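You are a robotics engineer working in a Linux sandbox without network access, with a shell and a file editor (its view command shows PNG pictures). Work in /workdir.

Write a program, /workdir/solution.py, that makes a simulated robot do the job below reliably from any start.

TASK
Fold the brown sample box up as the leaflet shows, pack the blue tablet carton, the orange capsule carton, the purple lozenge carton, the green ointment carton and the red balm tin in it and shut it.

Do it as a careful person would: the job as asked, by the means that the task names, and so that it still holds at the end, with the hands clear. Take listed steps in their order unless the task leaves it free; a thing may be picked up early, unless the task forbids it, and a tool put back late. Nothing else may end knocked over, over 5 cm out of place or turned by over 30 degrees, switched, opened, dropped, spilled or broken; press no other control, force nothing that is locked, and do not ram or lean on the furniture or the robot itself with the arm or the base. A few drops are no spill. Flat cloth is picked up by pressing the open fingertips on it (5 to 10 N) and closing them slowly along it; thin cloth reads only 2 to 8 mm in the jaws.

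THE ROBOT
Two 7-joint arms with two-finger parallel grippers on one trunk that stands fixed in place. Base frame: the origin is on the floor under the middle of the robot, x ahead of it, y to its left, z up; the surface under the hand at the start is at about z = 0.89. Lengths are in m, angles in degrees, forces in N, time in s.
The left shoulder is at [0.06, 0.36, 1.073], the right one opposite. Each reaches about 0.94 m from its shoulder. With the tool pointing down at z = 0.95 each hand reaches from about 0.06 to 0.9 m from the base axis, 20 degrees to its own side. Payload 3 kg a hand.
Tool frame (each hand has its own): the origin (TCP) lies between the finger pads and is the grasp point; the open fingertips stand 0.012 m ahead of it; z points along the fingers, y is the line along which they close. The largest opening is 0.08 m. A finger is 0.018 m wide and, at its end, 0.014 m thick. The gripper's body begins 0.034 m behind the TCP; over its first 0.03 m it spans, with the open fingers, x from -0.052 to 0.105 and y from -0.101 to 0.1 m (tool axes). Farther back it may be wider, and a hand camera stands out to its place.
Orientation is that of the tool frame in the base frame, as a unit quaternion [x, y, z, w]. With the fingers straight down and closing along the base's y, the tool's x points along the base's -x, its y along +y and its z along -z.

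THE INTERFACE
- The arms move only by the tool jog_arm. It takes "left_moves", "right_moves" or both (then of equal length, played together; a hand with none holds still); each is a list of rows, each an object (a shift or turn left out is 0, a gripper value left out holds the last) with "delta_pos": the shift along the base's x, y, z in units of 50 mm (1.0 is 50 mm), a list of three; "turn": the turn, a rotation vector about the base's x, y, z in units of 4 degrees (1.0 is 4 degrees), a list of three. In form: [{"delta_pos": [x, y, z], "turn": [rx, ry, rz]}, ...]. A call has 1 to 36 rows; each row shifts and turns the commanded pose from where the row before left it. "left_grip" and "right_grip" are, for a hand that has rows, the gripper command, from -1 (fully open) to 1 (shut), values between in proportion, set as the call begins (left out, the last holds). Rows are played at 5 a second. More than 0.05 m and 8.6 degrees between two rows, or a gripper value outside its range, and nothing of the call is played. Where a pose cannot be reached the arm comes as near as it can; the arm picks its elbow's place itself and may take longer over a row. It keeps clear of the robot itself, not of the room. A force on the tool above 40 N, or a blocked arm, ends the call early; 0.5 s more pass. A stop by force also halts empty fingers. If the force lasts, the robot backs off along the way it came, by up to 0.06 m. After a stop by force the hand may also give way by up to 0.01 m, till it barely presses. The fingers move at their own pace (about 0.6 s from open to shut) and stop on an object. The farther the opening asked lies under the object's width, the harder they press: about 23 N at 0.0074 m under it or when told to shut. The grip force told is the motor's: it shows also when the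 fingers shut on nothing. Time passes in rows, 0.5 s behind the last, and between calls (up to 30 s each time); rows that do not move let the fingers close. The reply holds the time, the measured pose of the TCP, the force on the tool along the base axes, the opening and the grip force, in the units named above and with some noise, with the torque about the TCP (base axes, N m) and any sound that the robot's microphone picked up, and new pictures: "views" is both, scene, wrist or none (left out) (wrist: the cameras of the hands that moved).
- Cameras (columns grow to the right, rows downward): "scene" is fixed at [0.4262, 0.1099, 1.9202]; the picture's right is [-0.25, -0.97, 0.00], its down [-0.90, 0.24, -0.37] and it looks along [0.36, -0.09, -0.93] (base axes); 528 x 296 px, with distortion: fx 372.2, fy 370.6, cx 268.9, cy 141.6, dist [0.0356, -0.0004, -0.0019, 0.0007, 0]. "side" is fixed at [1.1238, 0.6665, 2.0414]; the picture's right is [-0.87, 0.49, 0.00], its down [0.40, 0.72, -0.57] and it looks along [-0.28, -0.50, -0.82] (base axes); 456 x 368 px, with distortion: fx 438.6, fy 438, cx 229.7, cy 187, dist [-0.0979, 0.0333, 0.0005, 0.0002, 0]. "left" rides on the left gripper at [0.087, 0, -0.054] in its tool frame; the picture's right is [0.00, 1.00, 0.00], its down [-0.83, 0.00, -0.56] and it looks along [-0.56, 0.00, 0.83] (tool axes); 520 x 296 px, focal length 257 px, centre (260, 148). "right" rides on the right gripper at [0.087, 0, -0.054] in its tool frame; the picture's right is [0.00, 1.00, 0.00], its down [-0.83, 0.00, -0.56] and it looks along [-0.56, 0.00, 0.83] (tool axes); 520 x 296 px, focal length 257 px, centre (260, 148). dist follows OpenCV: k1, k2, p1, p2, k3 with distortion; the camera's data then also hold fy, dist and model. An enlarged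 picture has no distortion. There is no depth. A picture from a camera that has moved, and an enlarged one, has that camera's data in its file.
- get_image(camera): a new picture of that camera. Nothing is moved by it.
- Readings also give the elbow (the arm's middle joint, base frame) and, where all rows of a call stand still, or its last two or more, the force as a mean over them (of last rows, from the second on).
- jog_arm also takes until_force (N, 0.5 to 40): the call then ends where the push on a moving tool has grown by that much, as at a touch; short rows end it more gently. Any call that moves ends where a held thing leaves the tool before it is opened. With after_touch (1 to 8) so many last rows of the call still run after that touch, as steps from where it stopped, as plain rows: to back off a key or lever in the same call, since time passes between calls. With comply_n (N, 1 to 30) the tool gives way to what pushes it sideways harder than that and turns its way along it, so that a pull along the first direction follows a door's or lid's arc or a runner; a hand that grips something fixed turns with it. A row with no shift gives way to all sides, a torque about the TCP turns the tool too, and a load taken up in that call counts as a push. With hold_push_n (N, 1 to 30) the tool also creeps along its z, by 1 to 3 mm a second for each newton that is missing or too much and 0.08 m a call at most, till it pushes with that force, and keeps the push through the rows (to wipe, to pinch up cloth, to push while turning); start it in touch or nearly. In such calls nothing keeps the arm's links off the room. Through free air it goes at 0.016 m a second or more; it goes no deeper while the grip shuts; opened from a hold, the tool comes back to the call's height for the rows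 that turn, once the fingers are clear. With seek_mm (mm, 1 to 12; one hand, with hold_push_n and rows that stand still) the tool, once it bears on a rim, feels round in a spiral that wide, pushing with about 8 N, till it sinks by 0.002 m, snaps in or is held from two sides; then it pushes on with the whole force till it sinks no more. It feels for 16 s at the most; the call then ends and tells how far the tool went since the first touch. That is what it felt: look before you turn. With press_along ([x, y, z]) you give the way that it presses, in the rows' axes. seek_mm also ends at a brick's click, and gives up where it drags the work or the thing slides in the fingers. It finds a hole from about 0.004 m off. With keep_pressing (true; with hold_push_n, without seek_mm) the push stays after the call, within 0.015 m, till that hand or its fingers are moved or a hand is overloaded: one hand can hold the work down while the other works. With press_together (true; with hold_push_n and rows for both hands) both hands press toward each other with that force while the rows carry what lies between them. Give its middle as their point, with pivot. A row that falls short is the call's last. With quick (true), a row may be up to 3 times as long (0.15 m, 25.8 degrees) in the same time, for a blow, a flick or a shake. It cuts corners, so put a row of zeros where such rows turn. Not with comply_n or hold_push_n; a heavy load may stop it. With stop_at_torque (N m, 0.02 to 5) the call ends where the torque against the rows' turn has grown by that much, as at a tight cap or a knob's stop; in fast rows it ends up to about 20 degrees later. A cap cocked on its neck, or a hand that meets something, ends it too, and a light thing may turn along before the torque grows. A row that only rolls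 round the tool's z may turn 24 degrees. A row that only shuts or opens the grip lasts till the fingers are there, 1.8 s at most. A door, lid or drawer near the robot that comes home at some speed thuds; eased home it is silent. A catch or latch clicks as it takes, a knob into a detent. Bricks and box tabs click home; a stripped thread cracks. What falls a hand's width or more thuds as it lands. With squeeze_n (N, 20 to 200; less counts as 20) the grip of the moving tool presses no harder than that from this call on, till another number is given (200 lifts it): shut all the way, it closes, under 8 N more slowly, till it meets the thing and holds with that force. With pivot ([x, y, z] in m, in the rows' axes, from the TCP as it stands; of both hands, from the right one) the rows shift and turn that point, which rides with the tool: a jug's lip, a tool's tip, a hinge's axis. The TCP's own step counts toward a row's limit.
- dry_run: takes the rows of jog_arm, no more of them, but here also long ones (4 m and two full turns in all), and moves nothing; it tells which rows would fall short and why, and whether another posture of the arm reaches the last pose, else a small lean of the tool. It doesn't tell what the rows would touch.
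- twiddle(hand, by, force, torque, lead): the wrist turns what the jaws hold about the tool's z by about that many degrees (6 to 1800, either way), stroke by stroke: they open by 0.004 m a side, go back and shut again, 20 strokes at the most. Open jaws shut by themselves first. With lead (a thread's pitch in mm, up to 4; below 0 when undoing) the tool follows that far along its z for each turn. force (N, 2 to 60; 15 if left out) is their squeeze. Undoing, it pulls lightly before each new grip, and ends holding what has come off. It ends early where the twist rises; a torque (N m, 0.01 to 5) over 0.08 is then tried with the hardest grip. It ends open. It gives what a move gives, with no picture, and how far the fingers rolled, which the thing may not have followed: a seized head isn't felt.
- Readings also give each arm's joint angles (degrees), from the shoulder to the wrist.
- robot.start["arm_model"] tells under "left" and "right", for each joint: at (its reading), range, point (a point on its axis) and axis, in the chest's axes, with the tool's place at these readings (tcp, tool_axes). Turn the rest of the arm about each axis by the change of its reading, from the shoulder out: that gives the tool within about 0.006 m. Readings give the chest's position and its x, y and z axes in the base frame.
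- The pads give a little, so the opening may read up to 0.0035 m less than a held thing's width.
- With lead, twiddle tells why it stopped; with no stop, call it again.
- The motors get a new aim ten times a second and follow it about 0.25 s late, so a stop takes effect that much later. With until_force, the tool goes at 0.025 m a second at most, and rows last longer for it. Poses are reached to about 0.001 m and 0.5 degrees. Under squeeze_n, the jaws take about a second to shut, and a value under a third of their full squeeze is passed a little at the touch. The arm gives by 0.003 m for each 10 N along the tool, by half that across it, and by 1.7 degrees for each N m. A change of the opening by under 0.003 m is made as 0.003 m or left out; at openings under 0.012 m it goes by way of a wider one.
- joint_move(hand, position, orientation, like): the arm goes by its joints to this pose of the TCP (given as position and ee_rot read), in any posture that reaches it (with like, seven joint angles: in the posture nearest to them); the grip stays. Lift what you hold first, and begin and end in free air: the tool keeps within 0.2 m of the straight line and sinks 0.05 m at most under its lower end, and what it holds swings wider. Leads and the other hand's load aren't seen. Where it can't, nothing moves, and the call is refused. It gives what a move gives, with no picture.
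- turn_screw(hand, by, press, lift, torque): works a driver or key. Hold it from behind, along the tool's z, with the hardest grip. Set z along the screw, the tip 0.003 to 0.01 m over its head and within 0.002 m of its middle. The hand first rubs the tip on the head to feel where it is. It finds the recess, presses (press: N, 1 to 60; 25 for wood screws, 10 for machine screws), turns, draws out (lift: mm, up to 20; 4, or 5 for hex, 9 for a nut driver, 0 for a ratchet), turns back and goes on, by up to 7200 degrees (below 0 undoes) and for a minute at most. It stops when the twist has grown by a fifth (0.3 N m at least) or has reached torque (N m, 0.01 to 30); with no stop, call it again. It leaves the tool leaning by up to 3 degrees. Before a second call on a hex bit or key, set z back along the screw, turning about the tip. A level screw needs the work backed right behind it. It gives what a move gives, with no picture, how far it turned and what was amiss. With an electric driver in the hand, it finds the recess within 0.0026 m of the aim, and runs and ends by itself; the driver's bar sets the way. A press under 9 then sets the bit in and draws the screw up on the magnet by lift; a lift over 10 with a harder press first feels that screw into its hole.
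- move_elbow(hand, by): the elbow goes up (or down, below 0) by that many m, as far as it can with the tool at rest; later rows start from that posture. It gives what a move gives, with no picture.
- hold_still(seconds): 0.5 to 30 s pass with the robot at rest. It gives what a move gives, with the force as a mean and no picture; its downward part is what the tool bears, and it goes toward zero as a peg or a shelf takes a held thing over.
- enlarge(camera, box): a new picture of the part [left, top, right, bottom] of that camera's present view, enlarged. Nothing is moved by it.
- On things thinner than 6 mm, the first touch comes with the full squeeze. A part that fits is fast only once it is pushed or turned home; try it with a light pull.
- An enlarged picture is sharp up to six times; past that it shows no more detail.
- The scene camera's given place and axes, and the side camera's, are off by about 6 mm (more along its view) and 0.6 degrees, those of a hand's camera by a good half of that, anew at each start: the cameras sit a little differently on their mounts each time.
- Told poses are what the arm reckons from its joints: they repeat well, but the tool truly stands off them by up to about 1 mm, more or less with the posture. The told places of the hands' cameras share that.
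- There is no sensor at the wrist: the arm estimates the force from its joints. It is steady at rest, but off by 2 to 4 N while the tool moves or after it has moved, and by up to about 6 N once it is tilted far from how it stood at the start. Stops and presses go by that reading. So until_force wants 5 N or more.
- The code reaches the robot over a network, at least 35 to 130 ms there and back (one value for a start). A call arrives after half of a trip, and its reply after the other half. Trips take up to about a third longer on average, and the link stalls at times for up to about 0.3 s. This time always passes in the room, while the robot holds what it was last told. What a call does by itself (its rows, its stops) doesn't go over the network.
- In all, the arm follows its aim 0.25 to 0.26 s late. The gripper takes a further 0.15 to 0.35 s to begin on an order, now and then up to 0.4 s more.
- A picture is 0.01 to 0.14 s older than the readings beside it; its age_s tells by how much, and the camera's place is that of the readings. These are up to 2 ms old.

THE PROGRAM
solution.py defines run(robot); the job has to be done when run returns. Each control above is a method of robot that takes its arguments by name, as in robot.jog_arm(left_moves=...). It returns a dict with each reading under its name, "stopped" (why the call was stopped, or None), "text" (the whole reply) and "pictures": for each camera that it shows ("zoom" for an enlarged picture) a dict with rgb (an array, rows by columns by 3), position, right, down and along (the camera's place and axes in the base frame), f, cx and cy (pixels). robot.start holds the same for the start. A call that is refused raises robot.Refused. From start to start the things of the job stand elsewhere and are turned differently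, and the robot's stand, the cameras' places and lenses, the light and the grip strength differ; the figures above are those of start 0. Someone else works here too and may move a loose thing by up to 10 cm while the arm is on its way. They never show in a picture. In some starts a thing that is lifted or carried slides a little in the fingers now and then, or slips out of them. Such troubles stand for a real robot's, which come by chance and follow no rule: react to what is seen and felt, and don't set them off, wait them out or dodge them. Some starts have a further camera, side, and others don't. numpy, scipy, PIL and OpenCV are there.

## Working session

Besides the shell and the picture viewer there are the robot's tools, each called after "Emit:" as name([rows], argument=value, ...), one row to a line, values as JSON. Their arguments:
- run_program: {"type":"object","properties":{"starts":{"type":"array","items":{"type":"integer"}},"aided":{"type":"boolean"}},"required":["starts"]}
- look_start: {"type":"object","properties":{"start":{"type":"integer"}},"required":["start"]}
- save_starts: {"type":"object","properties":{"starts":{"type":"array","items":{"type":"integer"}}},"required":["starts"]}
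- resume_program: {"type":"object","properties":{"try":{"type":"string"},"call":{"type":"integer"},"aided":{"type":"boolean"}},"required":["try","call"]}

Start 0 reads:
clock: 0.0
left_position: [0.5399, 0.2297, 1.2064]
left_ee_rot: [0.0, 1.0, 0.0, 0.0]
left_contact_force: [0.0, 0.0, 0.0]
left_ft_torque: [0.0, 0.0, 0.0]
left_opening: 0.0801
left_grip_force: 0.0
left_joint angles: [8.2, -11.8, 6.3, 111.8, 1.3, 79.9, 14.1]
left_elbow: [0.074, 0.3489, 1.399]
right_position: [0.6246, -0.2961, 1.1726]
right_ee_rot: [0.0, 1.0, 0.0, 0.0]
right_contact_force: [0.0, 0.0, 0.0]
right_ft_torque: [0.0, 0.0, 0.0]
right_opening: 0.0801
right_grip_force: 0.1
right_joint angles: [4.1, 0.9, 2.4, 102.4, 0.0, 76.7, 6.5]
right_elbow: [0.147, -0.3498, 1.3881]
chest position: [0.0, 0.0001, 1.073]
chest axes: [[1.0, -0.0004, 0.0], [0.0004, 1.0, 0.0], [0.0, 0.0, 1.0]]
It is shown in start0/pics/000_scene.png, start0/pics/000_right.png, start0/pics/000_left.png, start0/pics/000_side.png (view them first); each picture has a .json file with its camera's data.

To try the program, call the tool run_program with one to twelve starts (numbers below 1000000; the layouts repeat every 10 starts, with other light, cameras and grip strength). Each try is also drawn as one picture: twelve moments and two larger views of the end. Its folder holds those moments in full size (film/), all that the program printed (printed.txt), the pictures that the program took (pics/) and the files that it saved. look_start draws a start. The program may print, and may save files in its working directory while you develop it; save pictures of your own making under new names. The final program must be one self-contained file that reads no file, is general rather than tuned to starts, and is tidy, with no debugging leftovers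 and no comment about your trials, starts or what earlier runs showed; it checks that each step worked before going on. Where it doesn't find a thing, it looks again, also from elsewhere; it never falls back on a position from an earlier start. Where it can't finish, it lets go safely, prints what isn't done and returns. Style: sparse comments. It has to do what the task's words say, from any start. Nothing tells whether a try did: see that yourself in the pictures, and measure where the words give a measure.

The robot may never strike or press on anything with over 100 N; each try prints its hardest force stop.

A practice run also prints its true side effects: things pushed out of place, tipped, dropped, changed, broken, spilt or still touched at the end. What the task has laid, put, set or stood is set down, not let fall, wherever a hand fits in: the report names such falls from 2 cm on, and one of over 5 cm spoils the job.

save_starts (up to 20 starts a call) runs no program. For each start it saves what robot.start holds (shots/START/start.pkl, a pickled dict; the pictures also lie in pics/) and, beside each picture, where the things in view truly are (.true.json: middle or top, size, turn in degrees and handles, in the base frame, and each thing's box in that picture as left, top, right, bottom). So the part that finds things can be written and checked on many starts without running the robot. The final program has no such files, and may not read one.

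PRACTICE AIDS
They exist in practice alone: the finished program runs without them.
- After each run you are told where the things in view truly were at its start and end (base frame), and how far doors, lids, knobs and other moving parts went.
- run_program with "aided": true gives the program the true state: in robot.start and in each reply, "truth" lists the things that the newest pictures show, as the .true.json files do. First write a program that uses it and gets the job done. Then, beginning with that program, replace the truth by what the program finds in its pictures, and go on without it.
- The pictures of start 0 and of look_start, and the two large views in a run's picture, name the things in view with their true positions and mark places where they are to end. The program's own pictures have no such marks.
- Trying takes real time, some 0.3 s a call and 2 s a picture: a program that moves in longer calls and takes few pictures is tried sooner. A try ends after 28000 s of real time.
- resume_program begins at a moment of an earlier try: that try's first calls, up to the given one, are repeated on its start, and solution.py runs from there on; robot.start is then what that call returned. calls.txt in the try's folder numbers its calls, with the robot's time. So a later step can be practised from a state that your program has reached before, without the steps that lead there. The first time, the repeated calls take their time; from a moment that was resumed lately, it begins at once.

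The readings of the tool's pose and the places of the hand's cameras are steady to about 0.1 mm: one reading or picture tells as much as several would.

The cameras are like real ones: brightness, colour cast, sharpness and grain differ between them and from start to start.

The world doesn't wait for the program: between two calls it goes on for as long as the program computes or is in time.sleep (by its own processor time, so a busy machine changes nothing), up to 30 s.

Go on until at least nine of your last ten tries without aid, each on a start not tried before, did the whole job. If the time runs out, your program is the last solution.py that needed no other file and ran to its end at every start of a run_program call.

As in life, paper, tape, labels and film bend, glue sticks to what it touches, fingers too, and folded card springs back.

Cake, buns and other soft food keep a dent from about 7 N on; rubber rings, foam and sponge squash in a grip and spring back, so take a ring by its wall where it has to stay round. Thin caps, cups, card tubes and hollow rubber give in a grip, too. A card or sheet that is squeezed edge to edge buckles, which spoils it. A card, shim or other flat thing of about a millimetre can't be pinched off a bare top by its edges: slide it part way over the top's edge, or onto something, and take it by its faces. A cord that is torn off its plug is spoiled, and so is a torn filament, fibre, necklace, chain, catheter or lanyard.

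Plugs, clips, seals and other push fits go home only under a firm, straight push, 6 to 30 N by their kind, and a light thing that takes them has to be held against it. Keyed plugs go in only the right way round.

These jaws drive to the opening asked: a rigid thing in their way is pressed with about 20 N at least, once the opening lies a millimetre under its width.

```bash
cd /workdir; ls -laR . | head -50; cat start0/pics/*.json; nproc; free -g; python3 -V
```

```text
.:
total 16
drwxr-xr-x  4 agent agent 4096 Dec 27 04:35 .
drwxr-xr-x 22 root  root  4096 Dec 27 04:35 ..
drwxr-xr-x  2 agent agent 4096 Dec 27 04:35 pics
drwxr-xr-x  3 agent agent 4096 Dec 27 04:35 start0

./pics:
total 8
drwxr-xr-x 2 agent agent 4096 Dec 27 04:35 .
drwxr-xr-x 4 agent agent 4096 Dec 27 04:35 ..

./start0:
total 12
drwxr-xr-x 3 agent agent 4096 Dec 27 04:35 .
drwxr-xr-x 4 agent agent 4096 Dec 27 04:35 ..
drwxr-xr-x 2 agent agent 4096 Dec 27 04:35 pics

./start0/pics:
total 948
drwxr-xr-x 2 agent agent   4096 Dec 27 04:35 .
drwxr-xr-x 3 agent agent   4096 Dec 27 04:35 ..
-rw-r--r-- 1 agent agent    197 Jan  1  1970 000_left.json
-rw-r--r-- 1 agent agent 230617 Jan  1  1970 000_left.png
-rw-r--r-- 1 agent agent    195 Jan  1  1970 000_right.json
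-rw-r--r-- 1 agent agent 191043 Jan  1  1970 000_right.png
-rw-r--r-- 1 agent agent    278 Jan  1  1970 000_scene.json
-rw-r--r-- 1 agent agent 227183 Jan  1  1970 000_scene.png
-rw-r--r-- 1 agent agent    274 Jan  1  1970 000_side.json
-rw-r--r-- 1 agent agent 290192 Jan  1  1970 000_side.png
{"position": [0.4527, 0.2306, 1.2604], "right": [0.0007, 1.0, -0.0001], "down": [0.8259, -0.0005, 0.5637], "along": [0.5637, -0.0005, -0.8259], "f": 257.1, "cx": 260.0, "cy": 148.0, "age_s": 0.026}{"position": [0.5365, -0.2958, 1.2257], "right": [0.0008, 1.0, 0.0001], "down": [0.8257, -0.0008, 0.564], "along": [0.564, -0.0004, -0.8257], "f": 257.1, "cx": 260.0, "cy": 148.0, "age_s": 0.052}{"position": [0.4262, 0.1099, 1.9202], "right": [-0.2532, -0.9674, 0.0], "down": [-0.8984, 0.2352, -0.3708], "along": [0.3588, -0.0939, -0.9287], "f": 372.2, "cx": 268.9, "cy": 141.6, "fy": 370.6, "dist": [0.0356, -0.0004, -0.0019, 0.0007, 0], "model": "radial", "age_s": 0.074}{"position": [1.1238, 0.6665, 2.0414], "right": [-0.8744, 0.4853, 0.0], "down": [0.3994, 0.7196, -0.568], "along": [-0.2756, -0.4966, -0.823], "f": 438.6, "cx": 229.7, "cy": 187.0, "fy": 438.0, "dist": [-0.0979, 0.0333, 0.0005, 0.0002, 0], "model": "radial", "age_s": 0.122}2
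               total        used        free      shared  buff/cache   available
Mem:               3           0           3           0           0           3
Swap:              0           0           0
Python 3.13.15
```

View /workdir/start0/pics/000_scene.png

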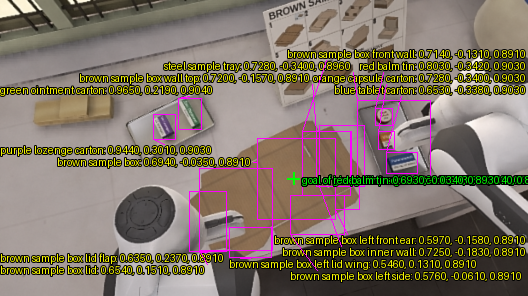

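View /workdir/start0/pics/000_right.png

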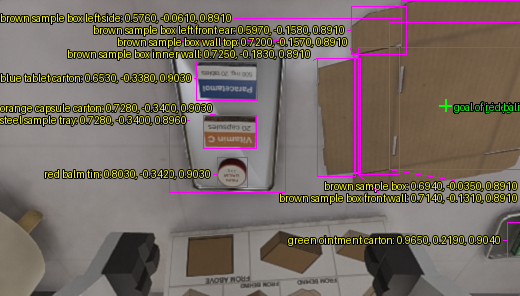

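View /workdir/start0/pics/000_left.png

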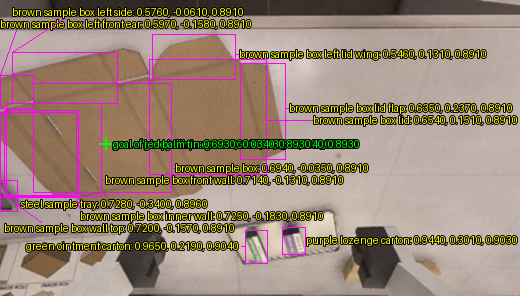

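View /workdir/start0/pics/000_side.png

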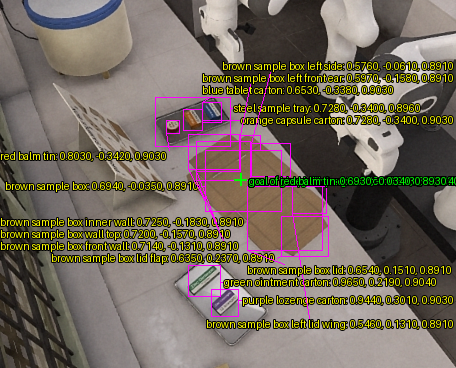

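Emit:
save_starts(starts=[0,1,2,3,4,5,6,7,8,9,10,11,12,13,14,15,16,17,18,19])

```text
shots/0: start.pkl, pics/000_scene.true.json, pics/000_right.true.json, pics/000_left.true.json, pics/000_side.true.json
shots/1: start.pkl, pics/000_scene.true.json, pics/000_right.true.json, pics/000_left.true.json, pics/000_side.true.json
shots/2: start.pkl, pics/000_scene.true.json, pics/000_right.true.json, pics/000_left.true.json, pics/000_side.true.json
shots/3: start.pkl, pics/000_scene.true.json, pics/000_right.true.json, pics/000_left.true.json, pics/000_side.true.json
shots/4: start.pkl, pics/000_scene.true.json, pics/000_right.true.json, pics/000_left.true.json, pics/000_side.true.json
shots/5: start.pkl, pics/000_scene.true.json, pics/000_right.true.json, pics/000_left.true.json, pics/000_side.true.json
shots/6: start.pkl, pics/000_scene.true.json, pics/000_right.true.json, pics/000_left.true.json, pics/000_side.true.json
shots/7: start.pkl, pics/000_scene.true.json, pics/000_right.true.json, pics/000_left.true.json, pics/000_side.true.json
shots/8: start.pkl, pics/000_scene.true.json, pics/000_right.true.json, pics/000_left.true.json, pics/000_side.true.json
shots/9: start.pkl, pics/000_scene.true.json, pics/000_right.true.json, pics/000_left.true.json, pics/000_side.true.json
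shots/10: start.pkl, pics/000_scene.true.json, pics/000_right.true.json, pics/000_left.true.json, pics/000_side.true.json
shots/11: start.pkl, pics/000_scene.true.json, pics/000_right.true.json, pics/000_left.true.json, pics/000_side.true.json
shots/12: start.pkl, pics/000_scene.true.json, pics/000_right.true.json, pics/000_left.true.json, pics/000_side.true.json
shots/13: start.pkl, pics/000_scene.true.json, pics/000_right.true.json, pics/000_left.true.json, pics/000_side.true.json
shots/14: start.pkl, pics/000_scene.true.json, pics/000_right.true.json, pics/000_left.true.json, pics/000_side.true.json
shots/15: start.pkl, pics/000_scene.true.json, pics/000_right.true.json, pics/000_left.true.json, pics/000_side.true.json
shots/16: start.pkl, pics/000_scene.true.json, pics/000_right.true.json, pics/000_left.true.json, pics/000_side.true.json
shots/17: start.pkl, pics/000_scene.true.json, pics/000_right.true.json, pics/000_left.true.json, pics/000_side.true.json
shots/18: start.pkl, pics/000_scene.true.json, pics/000_right.true.json, pics/000_left.true.json, pics/000_side.true.json
shots/19: start.pkl, pics/000_scene.true.json, pics/000_right.true.json, pics/000_left.true.json, pics/000_side.true.json
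```

```bash
cd /workdir; ls shots/0 shots/0/pics; cat shots/0/pics/000_scene.true.json; echo; python3 -c "
import pickle
s=pickle.load(open('shots/0/start.pkl','rb'))
for k,v in s.items():
    if k=='pictures':
        for c,p in v.items(): print(c,{a:(b if a!='rgb' else b.shape) for a,b in p.items()})
    else: print(k,repr(v))
"; pip list 2>/dev/null
```

```text
shots/0:
pics
start.pkl

shots/0/pics:
000_left.json
000_left.png
000_left.true.json
000_right.json
000_right.png
000_right.true.json
000_scene.json
000_scene.png
000_scene.true.json
000_side.json
000_side.png
000_side.true.json
{"time_s": 0.0, "things": [{"name": "brown sample box", "centre": [0.694, -0.035, 0.891], "size": [0.193, 0.148, 0.003], "yaw": 12.0, "tilt": 0, "foot_top_z": [0.89, 0.893], "box": [257, 138, 335, 219]}, {"name": "blue tablet carton", "centre": [0.653, -0.338, 0.903], "size": [0.072, 0.042, 0.019], "yaw": -91.0, "tilt": 0, "foot_top_z": [0.894, 0.913], "box": [386, 152, 417, 173]}, {"name": "brown sample box inside", "top": [0.693, -0.034, 0.893], "size": [0.166, 0.111], "yaw": 12.0}, {"name": "orange capsule carton", "centre": [0.728, -0.34, 0.903], "size": [0.072, 0.042, 0.019], "yaw": -91.0, "tilt": 0, "foot_top_z": [0.894, 0.913], "box": [378, 131, 394, 149]}, {"name": "purple lozenge carton", "centre": [0.944, 0.301, 0.903], "size": [0.066, 0.038, 0.018], "yaw": -166.0, "tilt": 0, "foot_top_z": [0.894, 0.912], "box": [153, 114, 175, 139]}, {"name": "green ointment carton", "centre": [0.965, 0.219, 0.904], "size": [0.095, 0.027, 0.02], "yaw": -166.0, "tilt": 0, "foot_top_z": [0.894, 0.914], "box": [178, 98, 201, 129]}, {"name": "red balm tin", "centre": [0.803, -0.342, 0.903], "size": [0.047, 0.047, 0.019], "yaw": -91.0, "tilt": 0, "foot_top_z": [0.894, 0.913], "box": [375, 108, 392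, 125]}, {"name": "steel sample tray", "centre": [0.728, -0.34, 0.896], "size": [0.14, 0.24, 0.012], "yaw": -91.0, "tilt": 0, "foot_top_z": [0.89, 0.902], "box": [357, 100, 430, 182]}, {"name": "brown sample box left front ear", "centre": [0.597, -0.158, 0.891], "handles": [[0.611, -0.179, 0.891]], "moves": "turns", "axis": [-0.98, -0.21, 0.0], "pivot": [0.59, -0.13, 0.891], "now": -0.0, "shut_open": [90.0, 0.0], "box": [335, 186, 359, 209]}, {"name": "brown sample box inner wall", "centre": [0.725, -0.183, 0.891], "handles": [[0.728, -0.198, 0.891]], "moves": "turns", "axis": [-0.98, -0.21, 0.0], "pivot": [0.72, -0.161, 0.891], "now": -0.0, "shut_open": [90.0, 0.0], "box": [319, 125, 364, 186]}, {"name": "brown sample box wall top", "centre": [0.72, -0.157, 0.891], "moves": "turns", "axis": [-0.98, -0.21, 0.0], "pivot": [0.719, -0.154, 0.891], "now": -0.0, "shut_open": [90.0, 0.0], "box": [316, 131, 351, 186]}, {"name": "brown sample box lid flap", "centre": [0.635, 0.237, 0.891], "handles": [[0.633, 0.248, 0.891]], "moves": "turns", "axis": [0.98, 0.21, 0.0], "pivot": [0.639, 0.218, 0.891], "now": 0.0, "shut_open": [90.0, 0.0], "box": [189, 191, 226, 251]}, {"name": "brown sample box left lid wing", "centre": [0.546, 0.131, 0.891], "handles": [[0.531, 0.138, 0.891]], "moves": "turns", "axis": [-0.21, 0.98, 0.0], "pivot": [0.564, 0.131, 0.891], "now": 0.0, "shut_open": [90.0, 0.0], "box": [229, 227, 271, 257]}, {"name": "brown sample box front wall", "centre": [0.714, -0.131, 0.891], "moves": "turns", "axis": [-0.98, -0.21, 0.0], "pivot": [0.709, -0.108, 0.891], "now": -0.0, "shut_open": [90.0, 0.0], "box": [302, 131, 350, 195]}, {"name": "brown sample box lid", "centre": [0.654, 0.151, 0.891], "moves": "turns", "axis": [0.98, 0.21, 0.0], "pivot": [0.668, 0.083, 0.891],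 "now": -0.0, "shut_open": [90.0, 0.0], "box": [199, 168, 272, 250]}, {"name": "brown sample box left side", "centre": [0.576, -0.061, 0.891], "moves": "turns", "axis": [-0.21, 0.98, 0.0], "pivot": [0.599, -0.056, 0.891], "now": 0.0, "shut_open": [90.0, 0.0], "box": [290, 195, 344, 234]}]}
stopped None
text 'clock: 0.0\nleft_position: [0.5399, 0.2297, 1.2064]\nleft_ee_rot: [0.0, 1.0, 0.0, 0.0]\nleft_contact_force: [0.0, 0.0, 0.0]\nleft_ft_torque: [0.0, 0.0, 0.0]\nleft_opening: 0.0801\nleft_grip_force: 0.0\nleft_joint angles: [8.2, -11.8, 6.3, 111.8, 1.3, 79.9, 14.1]\nleft_elbow: [0.074, 0.3489, 1.399]\nright_position: [0.6246, -0.2961, 1.1726]\nright_ee_rot: [0.0, 1.0, 0.0, 0.0]\nright_contact_force: [0.0, 0.0, 0.0]\nright_ft_torque: [0.0, 0.0, 0.0]\nright_opening: 0.0801\nright_grip_force: 0.1\nright_joint angles: [4.1, 0.9, 2.4, 102.4, 0.0, 76.7, 6.5]\nright_elbow: [0.147, -0.3498, 1.3881]\nchest position: [0.0, 0.0001, 1.073]\nchest axes: [[1.0, -0.0004, 0.0], [0.0004, 1.0, 0.0], [0.0, 0.0, 1.0]]'
clock 0.0
left_position [0.5399, 0.2297, 1.2064]
left_ee_rot [0.0, 1.0, 0.0, 0.0]
left_contact_force [0.0, 0.0, 0.0]
left_ft_torque [0.0, 0.0, 0.0]
left_opening 0.0801
left_grip_force 0.0
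left_joint angles [8.2, -11.8, 6.3, 111.8, 1.3, 79.9, 14.1]
left_elbow [0.074, 0.3489, 1.399]
right_position [0.6246, -0.2961, 1.1726]
right_ee_rot [0.0, 1.0, 0.0, 0.0]
right_contact_force [0.0, 0.0, 0.0]
right_ft_torque [0.0, 0.0, 0.0]
right_opening 0.0801
right_grip_force 0.1
right_joint angles [4.1, 0.9, 2.4, 102.4, 0.0, 76.7, 6.5]
right_elbow [0.147, -0.3498, 1.3881]
chest position [0.0, 0.0001, 1.073]
chest axes [[1.0, -0.0004, 0.0], [0.0004, 1.0, 0.0], [0.0, 0.0, 1.0]]
scene {'position': array([0.4262, 0.1099, 1.9202]), 'right': array([-0.2532, -0.9674,  0.    ]), 'down': array([-0.8984,  0.2352, -0.3708]), 'along': array([ 0.3588, -0.0939, -0.9287]), 'f': 372.2, 'cx': 268.9, 'cy': 141.6, 'fy': 370.6, 'dist': array([ 0.0356, -0.0004, -0.0019,  0.0007,  0.    ]), 'model': 'radial', 'age_s': 0.074, 'rgb': (296, 528, 3)}
right {'position': array([ 0.5365, -0.2958,  1.2257]), 'right': array([8.e-04, 1.e+00, 1.e-04]), 'down': array([ 8.257e-01, -8.000e-04,  5.640e-01]), 'along': array([ 5.640e-01, -4.000e-04, -8.257e-01]), 'f': 257.1, 'cx': 260.0, 'cy': 148.0, 'age_s': 0.052, 'rgb': (296, 520, 3)}
left {'position': array([0.4527, 0.2306, 1.2604]), 'right': array([ 7.e-04,  1.e+00, -1.e-04]), 'down': array([ 8.259e-01, -5.000e-04,  5.637e-01]), 'along': array([ 5.637e-01, -5.000e-04, -8.259e-01]), 'f': 257.1, 'cx': 260.0, 'cy': 148.0, 'age_s': 0.026, 'rgb': (296, 520, 3)}
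side {'position': array([1.1238, 0.6665, 2.0414]), 'right': array([-0.8744,  0.4853,  0.    ]), 'down': array([ 0.3994,  0.7196, -0.568 ]), 'along': array([-0.2756, -0.4966, -0.823 ]), 'f': 438.6, 'cx': 229.7, 'cy': 187.0, 'fy': 438.0, 'dist': array([-0.0979,  0.0333,  0.0005,  0.0002,  0.    ]), 'model': 'radial', 'age_s': 0.122, 'rgb': (368, 456, 3)}
arm_model {'left': {'at': [8.18, -11.84, 6.28, 111.81, 1.3, 79.94, 14.09], 'range': [[-164.0, 164.0], [-99.0, 99.0], [-164.0, 164.0], [6.0, 174.0], [-164.0, 164.0], [-33.0, 179.0], [-209.0, 119.0]], 'point': [[0.06, 0.36, 0.0], [0.06, 0.36, 0.0], [-0.0042, 0.3692, 0.3093], [0.074, 0.3489, 0.3261], [0.4542, 0.2514, 0.3404], [0.4542, 0.2514, 0.3404], [0.5396, 0.23, 0.2334]], 'axis': [[0.0, 0.0, -1.0], [0.1422, 0.9898, 0.0], [0.203, -0.0292, -0.9787], [0.2474, 0.9687, 0.0224], [-0.955, 0.2399, 0.1744], [0.2436, 0.9699, 0.0001], [-0.0003, -0.0001, 1.0]], 'slides': [False, False, False, False, False, False, False], 'tcp': [0.5396, 0.23, 0.1334], 'tool_axes': [[-1.0, 0.0002, -0.0003], [0.0002, 1.0, 0.0001], [0.0003, 0.0001, -1.0]]}, 'right': {'at': [4.1, 0.92, 2.4, 102.4, -0.03, 76.66, 6.53], 'range': [[-164.0, 164.0], [-99.0, 99.0], [-164.0, 164.0], [6.0, 174.0], [-164.0, 164.0], [-33.0, 179.0], [-209.0, 119.0]], 'point': [[0.06, -0.36, 0.0], [0.06, -0.36, 0.0], [0.065, -0.3596, 0.316], [0.147, -0.3503, 0.3146], [0.5372, -0.3059, 0.3065], [0.5372, -0.3059, 0.3065], [0.6246, -0.2959, 0.1995]], 'axis': [[0.0, 0.0, 1.0], [-0.0715, 0.9974, 0.0], [0.016, 0.0011, 0.9999], [-0.1131, 0.9936, 0.0007], [0.9668, 0.1102, -0.2304], [-0.1132, 0.9936, 0.0002], [0.0004, 0.0002, -1.0]], 'slides': [False, False, False, False, False, False, False], 'tcp': [0.6247, -0.2959, 0.0995], 'tool_axes': [[-1.0, 0.0004, -0.0004], [0.0004, 1.0, 0.0002], [0.0004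, 0.0002, -1.0]]}}
```

```bash
cd /workdir; mkdir -p dev view; cat > dev/mont.py <<'E'
import pickle,sys,numpy as np,cv2
from PIL import Image
def load(s): return pickle.load(open(f'/workdir/shots/{s}/start.pkl','rb'))
if __name__=='__main__':
    for cam in ['scene']:
        ims=[load(s)[cam]['rgb'] for s in range(10)]
        print([i.shape for i in ims])
        H=max(i.shape[0] for i in ims);W=max(i.shape[1] for i in ims)
        M=np.zeros((H*4,W*3,3),np.uint8)
        for k,i in enumerate(ims): M[(k//3)*H:(k//3)*H+i.shape[0],(k%3)*W:(k%3)*W+i.shape[1]]=i
        Image.fromarray(M).save(f'view/m_{cam}.png')
E
python3 dev/mont.py
python3 - <<'E'
import json,pickle
for s in range(20):
    T={}
    for c in ['scene','left','right','side']:
        try:
            for t in json.load(open(f'/workdir/shots/{s}/pics/000_{c}.true.json'))['things']: T[t['name']]=t
        except FileNotFoundError: pass
    st=pickle.load(open(f'/workdir/shots/{s}/start.pkl','rb'))
    print('---',s,[k for k in ['scene','side','left','right'] if k in st], st['left_position'],st['right_position'],st['chest position'])
    if s<10:
      for n,t in T.items():
        if 'size' in t: print('  ',n,t.get('centre',t.get('top')),t['size'],t['yaw'],t.get('foot_top_z'))
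    else: print(T['brown sample box'])
E
```

```text
--- 0 [] [0.5399, 0.2297, 1.2064] [0.6246, -0.2961, 1.1726] [0.0, 0.0001, 1.073]
   brown sample box [0.694, -0.035, 0.891] [0.193, 0.148, 0.003] 12.0 [0.89, 0.893]
   blue tablet carton [0.653, -0.338, 0.903] [0.072, 0.042, 0.019] -91.0 [0.894, 0.913]
   brown sample box inside [0.693, -0.034, 0.893] [0.166, 0.111] 12.0 None
   orange capsule carton [0.728, -0.34, 0.903] [0.072, 0.042, 0.019] -91.0 [0.894, 0.913]
   purple lozenge carton [0.944, 0.301, 0.903] [0.066, 0.038, 0.018] -166.0 [0.894, 0.912]
   green ointment carton [0.965, 0.219, 0.904] [0.095, 0.027, 0.02] -166.0 [0.894, 0.914]
   red balm tin [0.803, -0.342, 0.903] [0.047, 0.047, 0.019] -91.0 [0.894, 0.913]
   steel sample tray [0.728, -0.34, 0.896] [0.14, 0.24, 0.012] -91.0 [0.89, 0.902]
--- 1 [] [0.6247, 0.1474, 1.1262] [0.5392, -0.3115, 1.125] [-0.0001, -0.0001, 1.073]
   brown sample box [0.668, 0.012, 0.891] [0.193, 0.148, 0.003] 13.0 [0.89, 0.893]
   blue tablet carton [0.707, -0.325, 0.903] [0.072, 0.042, 0.019] -88.0 [0.894, 0.913]
   brown sample box inside [0.668, 0.013, 0.893] [0.166, 0.111] 13.0 None
   orange capsule carton [0.782, -0.322, 0.903] [0.072, 0.042, 0.019] -88.0 [0.894, 0.913]
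   purple lozenge carton [0.915, 0.279, 0.903] [0.066, 0.038, 0.018] -165.0 [0.894, 0.912]
   green ointment carton [0.937, 0.197, 0.904] [0.095, 0.027, 0.02] -165.0 [0.894, 0.914]
   red balm tin [0.857, -0.319, 0.903] [0.047, 0.047, 0.019] -88.0 [0.894, 0.913]
--- 2 [] [0.6238, 0.1505, 1.1263] [0.5413, -0.3442, 1.1425] [0.0001, 0.0001, 1.0731]
   brown sample box [0.689, -0.02, 0.891] [0.193, 0.148, 0.003] 12.0 [0.89, 0.893]
   blue tablet carton [0.602, -0.33, 0.903] [0.072, 0.042, 0.019] -80.0 [0.894, 0.913]
   brown sample box inside [0.689, -0.019, 0.893] [0.166, 0.111] 12.0 None
   orange capsule carton [0.676, -0.317, 0.903] [0.072, 0.042, 0.019] -80.0 [0.894, 0.913]
   purple lozenge carton [0.91, 0.277, 0.903] [0.066, 0.038, 0.018] -166.0 [0.894, 0.912]
   green ointment carton [0.931, 0.194, 0.904] [0.095, 0.027, 0.02] -166.0 [0.894, 0.914]
   red balm tin [0.75, -0.305, 0.903] [0.047, 0.047, 0.019] -80.0 [0.894, 0.913]
   steel sample tray [0.676, -0.317, 0.896] [0.14, 0.24, 0.012] -80.0 [0.89, 0.902]
--- 3 [] [0.6126, 0.1901, 1.1527] [0.484, -0.2502, 1.2266] [-0.0001, 0.0001, 1.0729]
   brown sample box [0.645, -0.008, 0.891] [0.193, 0.148, 0.003] -19.0 [0.89, 0.893]
   blue tablet carton [0.614, -0.298, 0.903] [0.072, 0.042, 0.019] -106.0 [0.894, 0.913]
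   brown sample box inside [0.646, -0.006, 0.893] [0.166, 0.111] -19.0 None
   orange capsule carton [0.686, -0.318, 0.903] [0.072, 0.042, 0.019] -106.0 [0.894, 0.913]
   purple lozenge carton [0.925, 0.254, 0.903] [0.066, 0.038, 0.018] -158.0 [0.894, 0.912]
   green ointment carton [0.957, 0.175, 0.904] [0.095, 0.027, 0.02] -158.0 [0.894, 0.914]
   red balm tin [0.758, -0.338, 0.903] [0.047, 0.047, 0.019] -106.0 [0.894, 0.913]
--- 4 [] [0.4952, 0.1437, 1.1861] [0.6029, -0.2951, 1.196] [-0.0001, 0.0001, 1.0729]
   brown sample box [0.714, -0.027, 0.891] [0.193, 0.148, 0.003] 11.0 [0.89, 0.893]
   blue tablet carton [0.614, -0.345, 0.903] [0.072, 0.042, 0.019] -86.0 [0.894, 0.913]
   brown sample box inside [0.714, -0.025, 0.893] [0.166, 0.111] 11.0 None
   orange capsule carton [0.689, -0.34, 0.903] [0.072, 0.042, 0.019] -86.0 [0.894, 0.913]
   purple lozenge carton [0.937, 0.291, 0.903] [0.066, 0.038, 0.018] -156.0 [0.894, 0.912]
   green ointment carton [0.971, 0.213, 0.904] [0.095, 0.027, 0.02] -156.0 [0.894, 0.914]
   red balm tin [0.764, -0.335, 0.903] [0.047, 0.047, 0.019] -86.0 [0.894, 0.913]
   steel sample tray [0.689, -0.34, 0.896] [0.14, 0.24, 0.012] -86.0 [0.89, 0.902]
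--- 5 [] [0.3905, 0.619, 1.1486] [0.5143, -0.2914, 1.2242] [-0.0001, -0.0001, 1.0729]
   brown sample box [0.671, -0.022, 0.891] [0.193, 0.148, 0.003] 12.0 [0.89, 0.893]
   blue tablet carton [0.62, -0.293, 0.903] [0.072, 0.042, 0.019] -108.0 [0.894, 0.913]
   brown sample box inside [0.67, -0.02, 0.893] [0.166, 0.111] 12.0 None
   orange capsule carton [0.691, -0.316, 0.903] [0.072, 0.042, 0.019] -108.0 [0.894, 0.913]
   purple lozenge carton [0.917, 0.295, 0.903] [0.066, 0.038, 0.018] -171.0 [0.894, 0.912]
   green ointment carton [0.929, 0.211, 0.904] [0.095, 0.027, 0.02] -171.0 [0.894, 0.914]
   red balm tin [0.763, -0.339, 0.903] [0.047, 0.047, 0.019] -108.0 [0.894, 0.913]
   steel sample tray [0.691, -0.316, 0.896] [0.14, 0.24, 0.012] -108.0 [0.89, 0.902]
--- 6 [] [0.6435, 0.2133, 1.1269] [0.4936, -0.2938, 1.2132] [0.0, -0.0001, 1.0728]
   brown sample box [0.678, 0.004, 0.891] [0.193, 0.148, 0.003] 18.0 [0.89, 0.893]
   blue tablet carton [0.608, -0.305, 0.903] [0.072, 0.042, 0.019] -108.0 [0.894, 0.913]
   brown sample box inside [0.678, 0.006, 0.893] [0.166, 0.111] 18.0 None
   orange capsule carton [0.679, -0.329, 0.903] [0.072, 0.042, 0.019] -108.0 [0.894, 0.913]
   purple lozenge carton [0.937, 0.244, 0.903] [0.066, 0.038, 0.018] 171.0 [0.894, 0.912]
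   green ointment carton [0.924, 0.16, 0.904] [0.095, 0.027, 0.02] 171.0 [0.894, 0.914]
   red balm tin [0.75, -0.353, 0.903] [0.047, 0.047, 0.019] -108.0 [0.894, 0.913]
--- 7 [] [0.6572, 0.1768, 1.1927] [0.5591, -0.298, 1.1529] [-0.0001, -0.0, 1.0729]
   brown sample box [0.67, -0.039, 0.891] [0.193, 0.148, 0.003] -13.0 [0.89, 0.893]
   blue tablet carton [0.643, -0.346, 0.903] [0.072, 0.042, 0.019] -79.0 [0.894, 0.913]
   brown sample box inside [0.671, -0.038, 0.893] [0.166, 0.111] -13.0 None
   orange capsule carton [0.716, -0.332, 0.903] [0.072, 0.042, 0.019] -79.0 [0.894, 0.913]
   purple lozenge carton [0.979, 0.236, 0.903] [0.066, 0.038, 0.018] 159.0 [0.894, 0.912]
   green ointment carton [0.948, 0.157, 0.904] [0.095, 0.027, 0.02] 159.0 [0.894, 0.914]
   red balm tin [0.79, -0.318, 0.903] [0.047, 0.047, 0.019] -79.0 [0.894, 0.913]
   steel sample tray [0.716, -0.332, 0.896] [0.14, 0.24, 0.012] -79.0 [0.89, 0.902]
--- 8 [] [0.5557, 0.2032, 1.147] [0.5061, -0.2687, 1.1728] [-0.0001, 0.0001, 1.0729]
   brown sample box [0.654, -0.016, 0.891] [0.193, 0.148, 0.003] 1.0 [0.89, 0.893]
   blue tablet carton [0.626, -0.308, 0.903] [0.072, 0.042, 0.019] -94.0 [0.894, 0.913]
   brown sample box inside [0.654, -0.014, 0.893] [0.166, 0.111] 1.0 None
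   orange capsule carton [0.701, -0.313, 0.903] [0.072, 0.042, 0.019] -94.0 [0.894, 0.913]
   purple lozenge carton [0.971, 0.202, 0.903] [0.066, 0.038, 0.018] 170.0 [0.894, 0.912]
   green ointment carton [0.957, 0.119, 0.904] [0.095, 0.027, 0.02] 170.0 [0.894, 0.914]
   red balm tin [0.776, -0.318, 0.903] [0.047, 0.047, 0.019] -94.0 [0.894, 0.913]
--- 9 [] [0.5258, 0.1909, 1.1542] [0.5988, -0.2526, 1.1626] [-0.0001, -0.0001, 1.0729]
   brown sample box [0.676, 0.005, 0.891] [0.193, 0.148, 0.003] 7.0 [0.89, 0.893]
   blue tablet carton [0.674, -0.302, 0.903] [0.072, 0.042, 0.019] -89.0 [0.894, 0.913]
   brown sample box inside [0.676, 0.007, 0.893] [0.166, 0.111] 7.0 None
   orange capsule carton [0.749, -0.3, 0.903] [0.072, 0.042, 0.019] -89.0 [0.894, 0.913]
   purple lozenge carton [0.95, 0.219, 0.903] [0.066, 0.038, 0.018] -179.0 [0.894, 0.912]
   green ointment carton [0.951, 0.134, 0.904] [0.095, 0.027, 0.02] -179.0 [0.894, 0.914]
   red balm tin [0.824, -0.299, 0.903] [0.047, 0.047, 0.019] -89.0 [0.894, 0.913]
   steel sample tray [0.749, -0.3, 0.896] [0.14, 0.24, 0.012] -89.0 [0.89, 0.902]
--- 10 [] [0.6155, 0.1941, 1.149] [0.491, -0.2932, 1.2257] [-0.0001, 0.0, 1.0729]
{'name': 'brown sample box', 'centre': [0.694, -0.035, 0.891], 'size': [0.193, 0.148, 0.003], 'yaw': 12.0, 'tilt': 0, 'foot_top_z': [0.89, 0.893], 'box': [135, 194, 213, 254]}
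--- 11 [] [0.5408, 0.1987, 1.2224] [0.5315, -0.2331, 1.173] [0.0001, 0.0001, 1.0728]
{'name': 'brown sample box', 'centre': [0.668, 0.011, 0.891], 'size': [0.193, 0.148, 0.003], 'yaw': 13.0, 'tilt': 0, 'foot_top_z': [0.89, 0.893], 'box': [173, 204, 235, 238]}
--- 12 [] [0.3943, 0.6141, 1.1372] [0.5188, -0.2827, 1.1523] [0.0001, -0.0001, 1.073]
{'name': 'brown sample box', 'centre': [0.689, -0.02, 0.891], 'size': [0.193, 0.148, 0.003], 'yaw': 12.0, 'tilt': 0, 'foot_top_z': [0.89, 0.893], 'box': [183, 195, 246, 229]}
--- 13 [] [0.6319, 0.2598, 1.1827] [0.4444, -0.2938, 1.2038] [0.0001, -0.0001, 1.073]
{'name': 'brown sample box', 'centre': [0.645, -0.008, 0.891], 'size': [0.193, 0.148, 0.003], 'yaw': -19.0, 'tilt': 0, 'foot_top_z': [0.89, 0.893], 'box': [212, 170, 277, 219]}
--- 14 [] [0.5223, 0.1119, 1.2078] [0.6331, -0.272, 1.2007] [0.0, -0.0002, 1.073]
{'name': 'brown sample box', 'centre': [0.714, -0.026, 0.891], 'size': [0.193, 0.148, 0.003], 'yaw': 11.0, 'tilt': 0, 'foot_top_z': [0.89, 0.893], 'box': [161, 191, 241, 243]}
--- 15 [] [0.6582, 0.1765, 1.1673] [0.4615, -0.2508, 1.1762] [0.0, 0.0, 1.0731]
{'name': 'brown sample box', 'centre': [0.671, -0.022, 0.891], 'size': [0.193, 0.148, 0.003], 'yaw': 12.0, 'tilt': 0, 'foot_top_z': [0.89, 0.893], 'box': [190, 154, 265, 217]}
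--- 16 [] [0.5546, 0.22, 1.2217] [0.5542, -0.2621, 1.1371] [0.0001, -0.0001, 1.073]
{'name': 'brown sample box', 'centre': [0.678, 0.004, 0.891], 'size': [0.193, 0.148, 0.003], 'yaw': 18.0, 'tilt': 0, 'foot_top_z': [0.89, 0.893], 'box': [185, 185, 256, 221]}
--- 17 [] [0.5555, 0.1834, 1.1851] [0.4485, -0.296, 1.221] [0.0003, -0.0001, 1.073]
{'name': 'brown sample box', 'centre': [0.67, -0.039, 0.891], 'size': [0.193, 0.148, 0.003], 'yaw': -13.0, 'tilt': 0, 'foot_top_z': [0.89, 0.893], 'box': [197, 157, 274, 213]}
--- 18 [] [0.6199, 0.2047, 1.2315] [0.6035, -0.2751, 1.1808] [-0.0002, 0.0001, 1.073]
{'name': 'brown sample box', 'centre': [0.654, -0.016, 0.891], 'size': [0.193, 0.148, 0.003], 'yaw': 1.0, 'tilt': 0, 'foot_top_z': [0.89, 0.893], 'box': [205, 190, 267, 224]}
--- 19 [] [0.5428, 0.1389, 1.1573] [0.4329, -0.277, 1.1807] [0.0, -0.0, 1.073]
{'name': 'brown sample box', 'centre': [0.676, 0.005, 0.891], 'size': [0.193, 0.148, 0.003], 'yaw': 7.0, 'tilt': 0, 'foot_top_z': [0.89, 0.893], 'box': [200, 195, 276, 238]}Traceback (most recent call last):
  File "/workdir/dev/mont.py", line 6, in <module>
    ims=[load(s)[cam]['rgb'] for s in range(10)]
         ~~~~~~~^^^^^
KeyError: 'scene'
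```

View /workdir/view/m_scene.png

```text
The path /workdir/view/m_scene.png does not exist. Please provide a valid path.
```

```bash
cd /workdir; sed -i "s/load(s)\[cam\]/load(s)['pictures'][cam]/" dev/mont.py; python3 dev/mont.py; python3 -c "
import pickle
for s in range(20):
    st=pickle.load(open(f'/workdir/shots/{s}/start.pkl','rb'))
    print(s,{k:(p['rgb'].shape,p['f'],p['position'].round(2).tolist()) for k,p in st['pictures'].items() if k in('scene','side')}, st['pictures']['left']['rgb'].shape, st['pictures']['left']['f'])
"; python3 -c "
import numpy,scipy,cv2,PIL;print(numpy.__version__,scipy.__version__,cv2.__version__,PIL.__version__)"; python3 -c "import matplotlib"; python3 -c "import mujoco"
```

```text
[(296, 528, 3), (296, 528, 3), (296, 528, 3), (296, 528, 3), (296, 528, 3), (296, 528, 3), (296, 528, 3), (296, 528, 3), (296, 528, 3), (296, 528, 3)]
0 {'scene': ((296, 528, 3), 372.2, [0.43, 0.11, 1.92]), 'side': ((368, 456, 3), 438.6, [1.12, 0.67, 2.04])} (296, 520, 3) 257.1
1 {'scene': ((296, 528, 3), 339.7, [0.5, -0.14, 1.92]), 'side': ((368, 456, 3), 354.7, [1.07, -0.61, 1.61])} (296, 520, 3) 257.1
2 {'scene': ((296, 528, 3), 338.2, [0.53, -0.18, 1.92]), 'side': ((368, 456, 3), 303.8, [1.06, 0.46, 1.71])} (296, 520, 3) 257.1
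3 {'scene': ((296, 528, 3), 333.6, [0.45, -0.1, 1.9]), 'side': ((368, 456, 3), 448.9, [0.25, 0.89, 2.33])} (296, 520, 3) 257.1
4 {'scene': ((296, 528, 3), 339.0, [0.48, 0.14, 1.91]), 'side': ((368, 456, 3), 319.5, [0.93, 0.63, 1.65])} (296, 520, 3) 257.1
5 {'scene': ((296, 528, 3), 411.8, [0.34, 0.17, 2.03]), 'side': ((368, 456, 3), 448.9, [0.33, -1.28, 2.09])} (296, 520, 3) 257.1
6 {'scene': ((296, 528, 3), 284.5, [0.52, -0.06, 1.92]), 'side': ((368, 456, 3), 364.6, [0.34, -0.67, 1.54])} (296, 520, 3) 257.1
7 {'scene': ((296, 528, 3), 303.9, [0.69, -0.32, 1.94]), 'side': ((368, 456, 3), 448.9, [0.4, -1.06, 1.77])} (296, 520, 3) 257.1
8 {'scene': ((296, 528, 3), 315.8, [0.47, -0.12, 1.91]), 'side': ((368, 456, 3), 359.3, [1.13, -0.52, 1.68])} (296, 520, 3) 257.1
9 {'scene': ((296, 528, 3), 326.0, [0.48, -0.1, 1.91]), 'side': ((368, 456, 3), 448.9, [0.41, -1.04, 1.72])} (296, 520, 3) 257.1
10 {'scene': ((296, 528, 3), 301.4, [0.67, -0.12, 1.98]), 'side': ((368, 456, 3), 447.6, [0.48, -0.86, 2.01])} (296, 520, 3) 257.1
11 {'scene': ((296, 528, 3), 341.2, [0.47, -0.14, 1.91]), 'side': ((368, 456, 3), 448.9, [0.01, -1.26, 1.88])} (296, 520, 3) 257.1
12 {'scene': ((296, 528, 3), 408.4, [0.3, 0.27, 2.0]), 'side': ((368, 456, 3), 448.9, [0.3, -1.39, 1.91])} (296, 520, 3) 257.1
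13 {'scene': ((296, 528, 3), 260.6, [0.53, -0.07, 1.93]), 'side': ((368, 456, 3), 291.6, [1.01, 0.38, 1.78])} (296, 520, 3) 257.1
14 {'scene': ((296, 528, 3), 365.4, [1.07, -0.04, 1.9]), 'side': ((368, 456, 3), 448.9, [0.11, -0.86, 1.76])} (296, 520, 3) 257.1
15 {'scene': ((296, 528, 3), 266.0, [0.5, -0.33, 1.89]), 'side': ((368, 456, 3), 332.6, [1.16, -0.32, 1.78])} (296, 520, 3) 257.1
16 {'scene': ((296, 528, 3), 372.1, [0.39, -0.01, 1.89]), 'side': ((368, 456, 3), 358.4, [0.94, -0.7, 1.59])} (296, 520, 3) 257.1
17 {'scene': ((296, 528, 3), 319.2, [0.45, -0.28, 1.91]), 'side': ((368, 456, 3), 342.5, [0.97, -0.7, 1.68])} (296, 520, 3) 257.1
18 {'scene': ((296, 528, 3), 241.2, [0.8, -0.04, 1.94]), 'side': ((368, 456, 3), 448.9, [-0.07, 0.65, 2.32])} (296, 520, 3) 257.1
19 {'scene': ((296, 528, 3), 349.2, [0.46, -0.27, 1.87]), 'side': ((368, 456, 3), 448.9, [0.78, 0.95, 1.79])} (296, 520, 3) 257.1
2.3.5 1.16.1 4.12.0 12.3.0Traceback (most recent call last):
  File "<string>", line 1, in <module>
    import matplotlib
ModuleNotFoundError: No module named 'matplotlib'
```

View /workdir/view/m_scene.png

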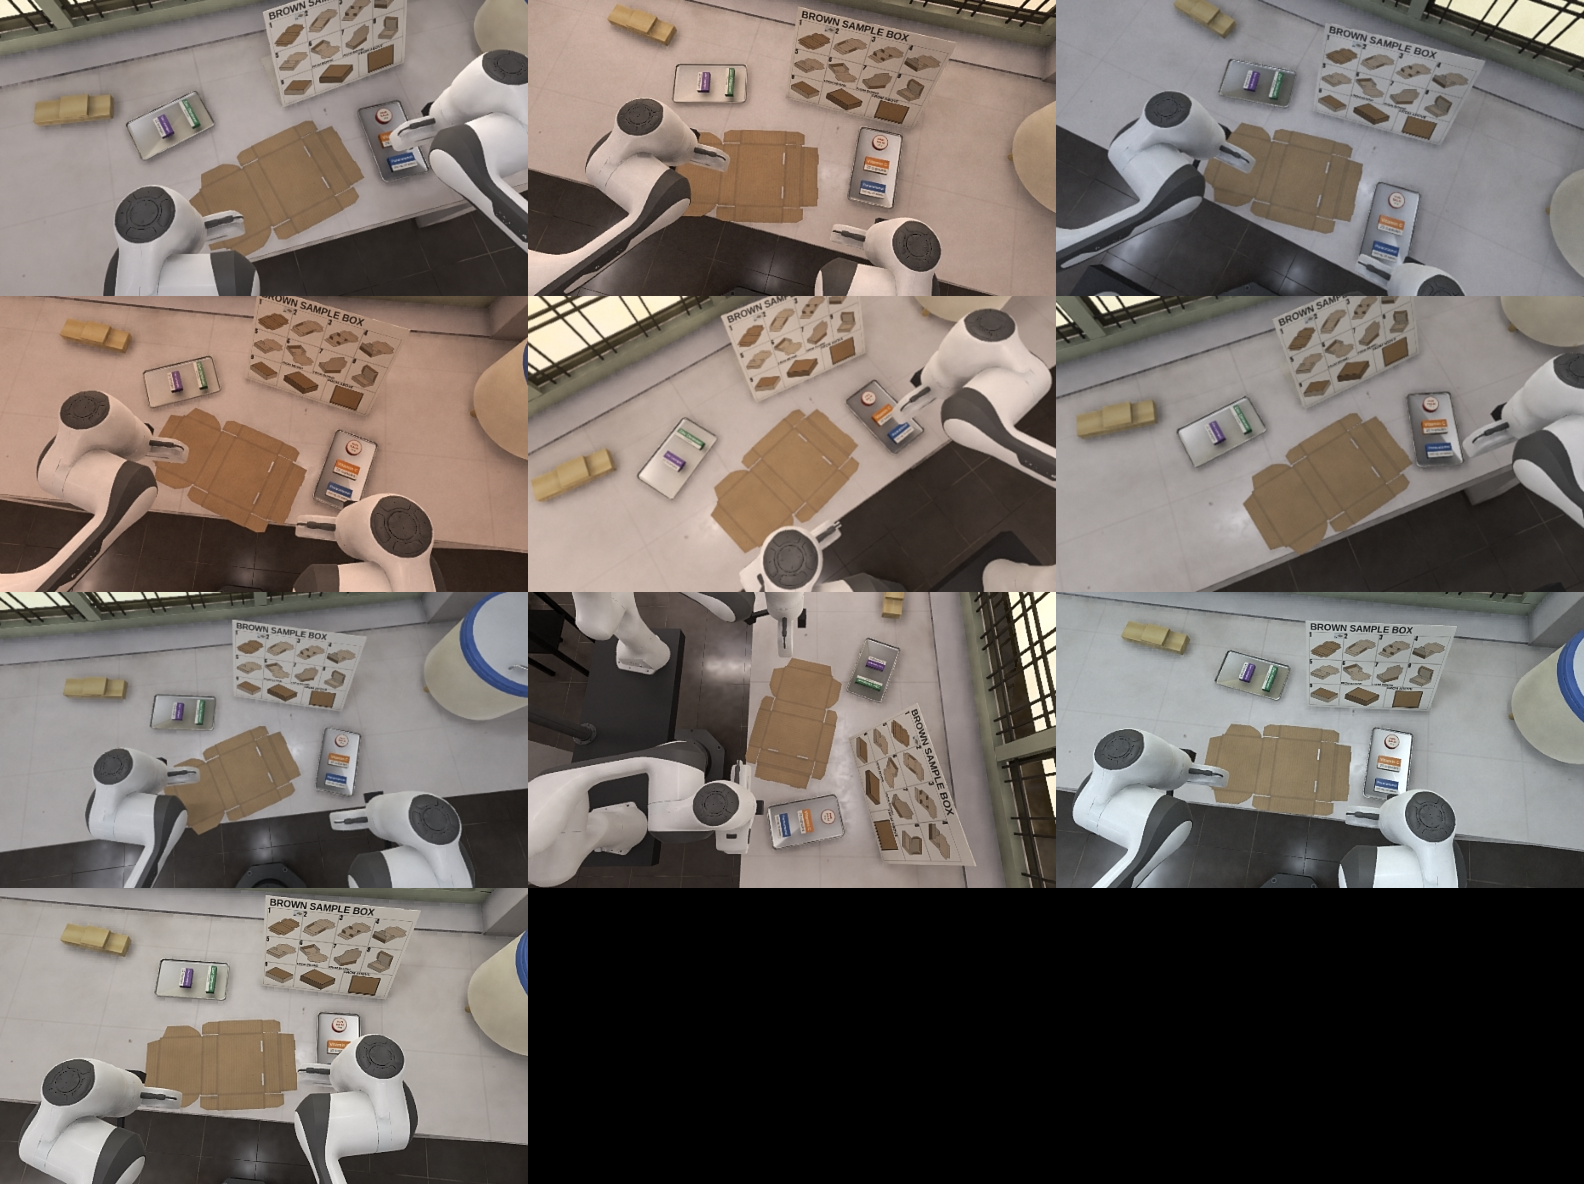

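```bash
cd /workdir; cat > solution.py <<'E'
import numpy as np, json, pickle
from PIL import Image
def sv(r,n):
    for k,p in r['pictures'].items(): Image.fromarray(p['rgb']).save(f'{n}_{k}.png')
def run(robot):
    print(json.dumps(robot.start['truth']))
    r=robot.enlarge(camera='scene',box=[255,0,430,125]); sv(r,'leaf'); print(r['pictures']['zoom']['rgb'].shape, r['text'])
    for i,b in enumerate([[260,15,345,70],[335,20,420,75],[260,55,345,110],[335,60,420,115]]):
        r=robot.enlarge(camera='scene',box=b); sv(r,f'leaf{i}'); print(r['pictures']['zoom']['rgb'].shape)
    r=robot.jog_arm(left_moves=[{'delta_pos':[-0.3,0.8,0]}]*8,right_moves=[{'delta_pos':[-0.3,-0.6,0]}]*8,views='both'); sv(r,'mv')
    print(r['text'])
    r=robot.enlarge(camera='scene',box=[130,115,320,235]); sv(r,'blank')
    print(json.dumps(r['truth']))
E
```

```text
(no output)
```

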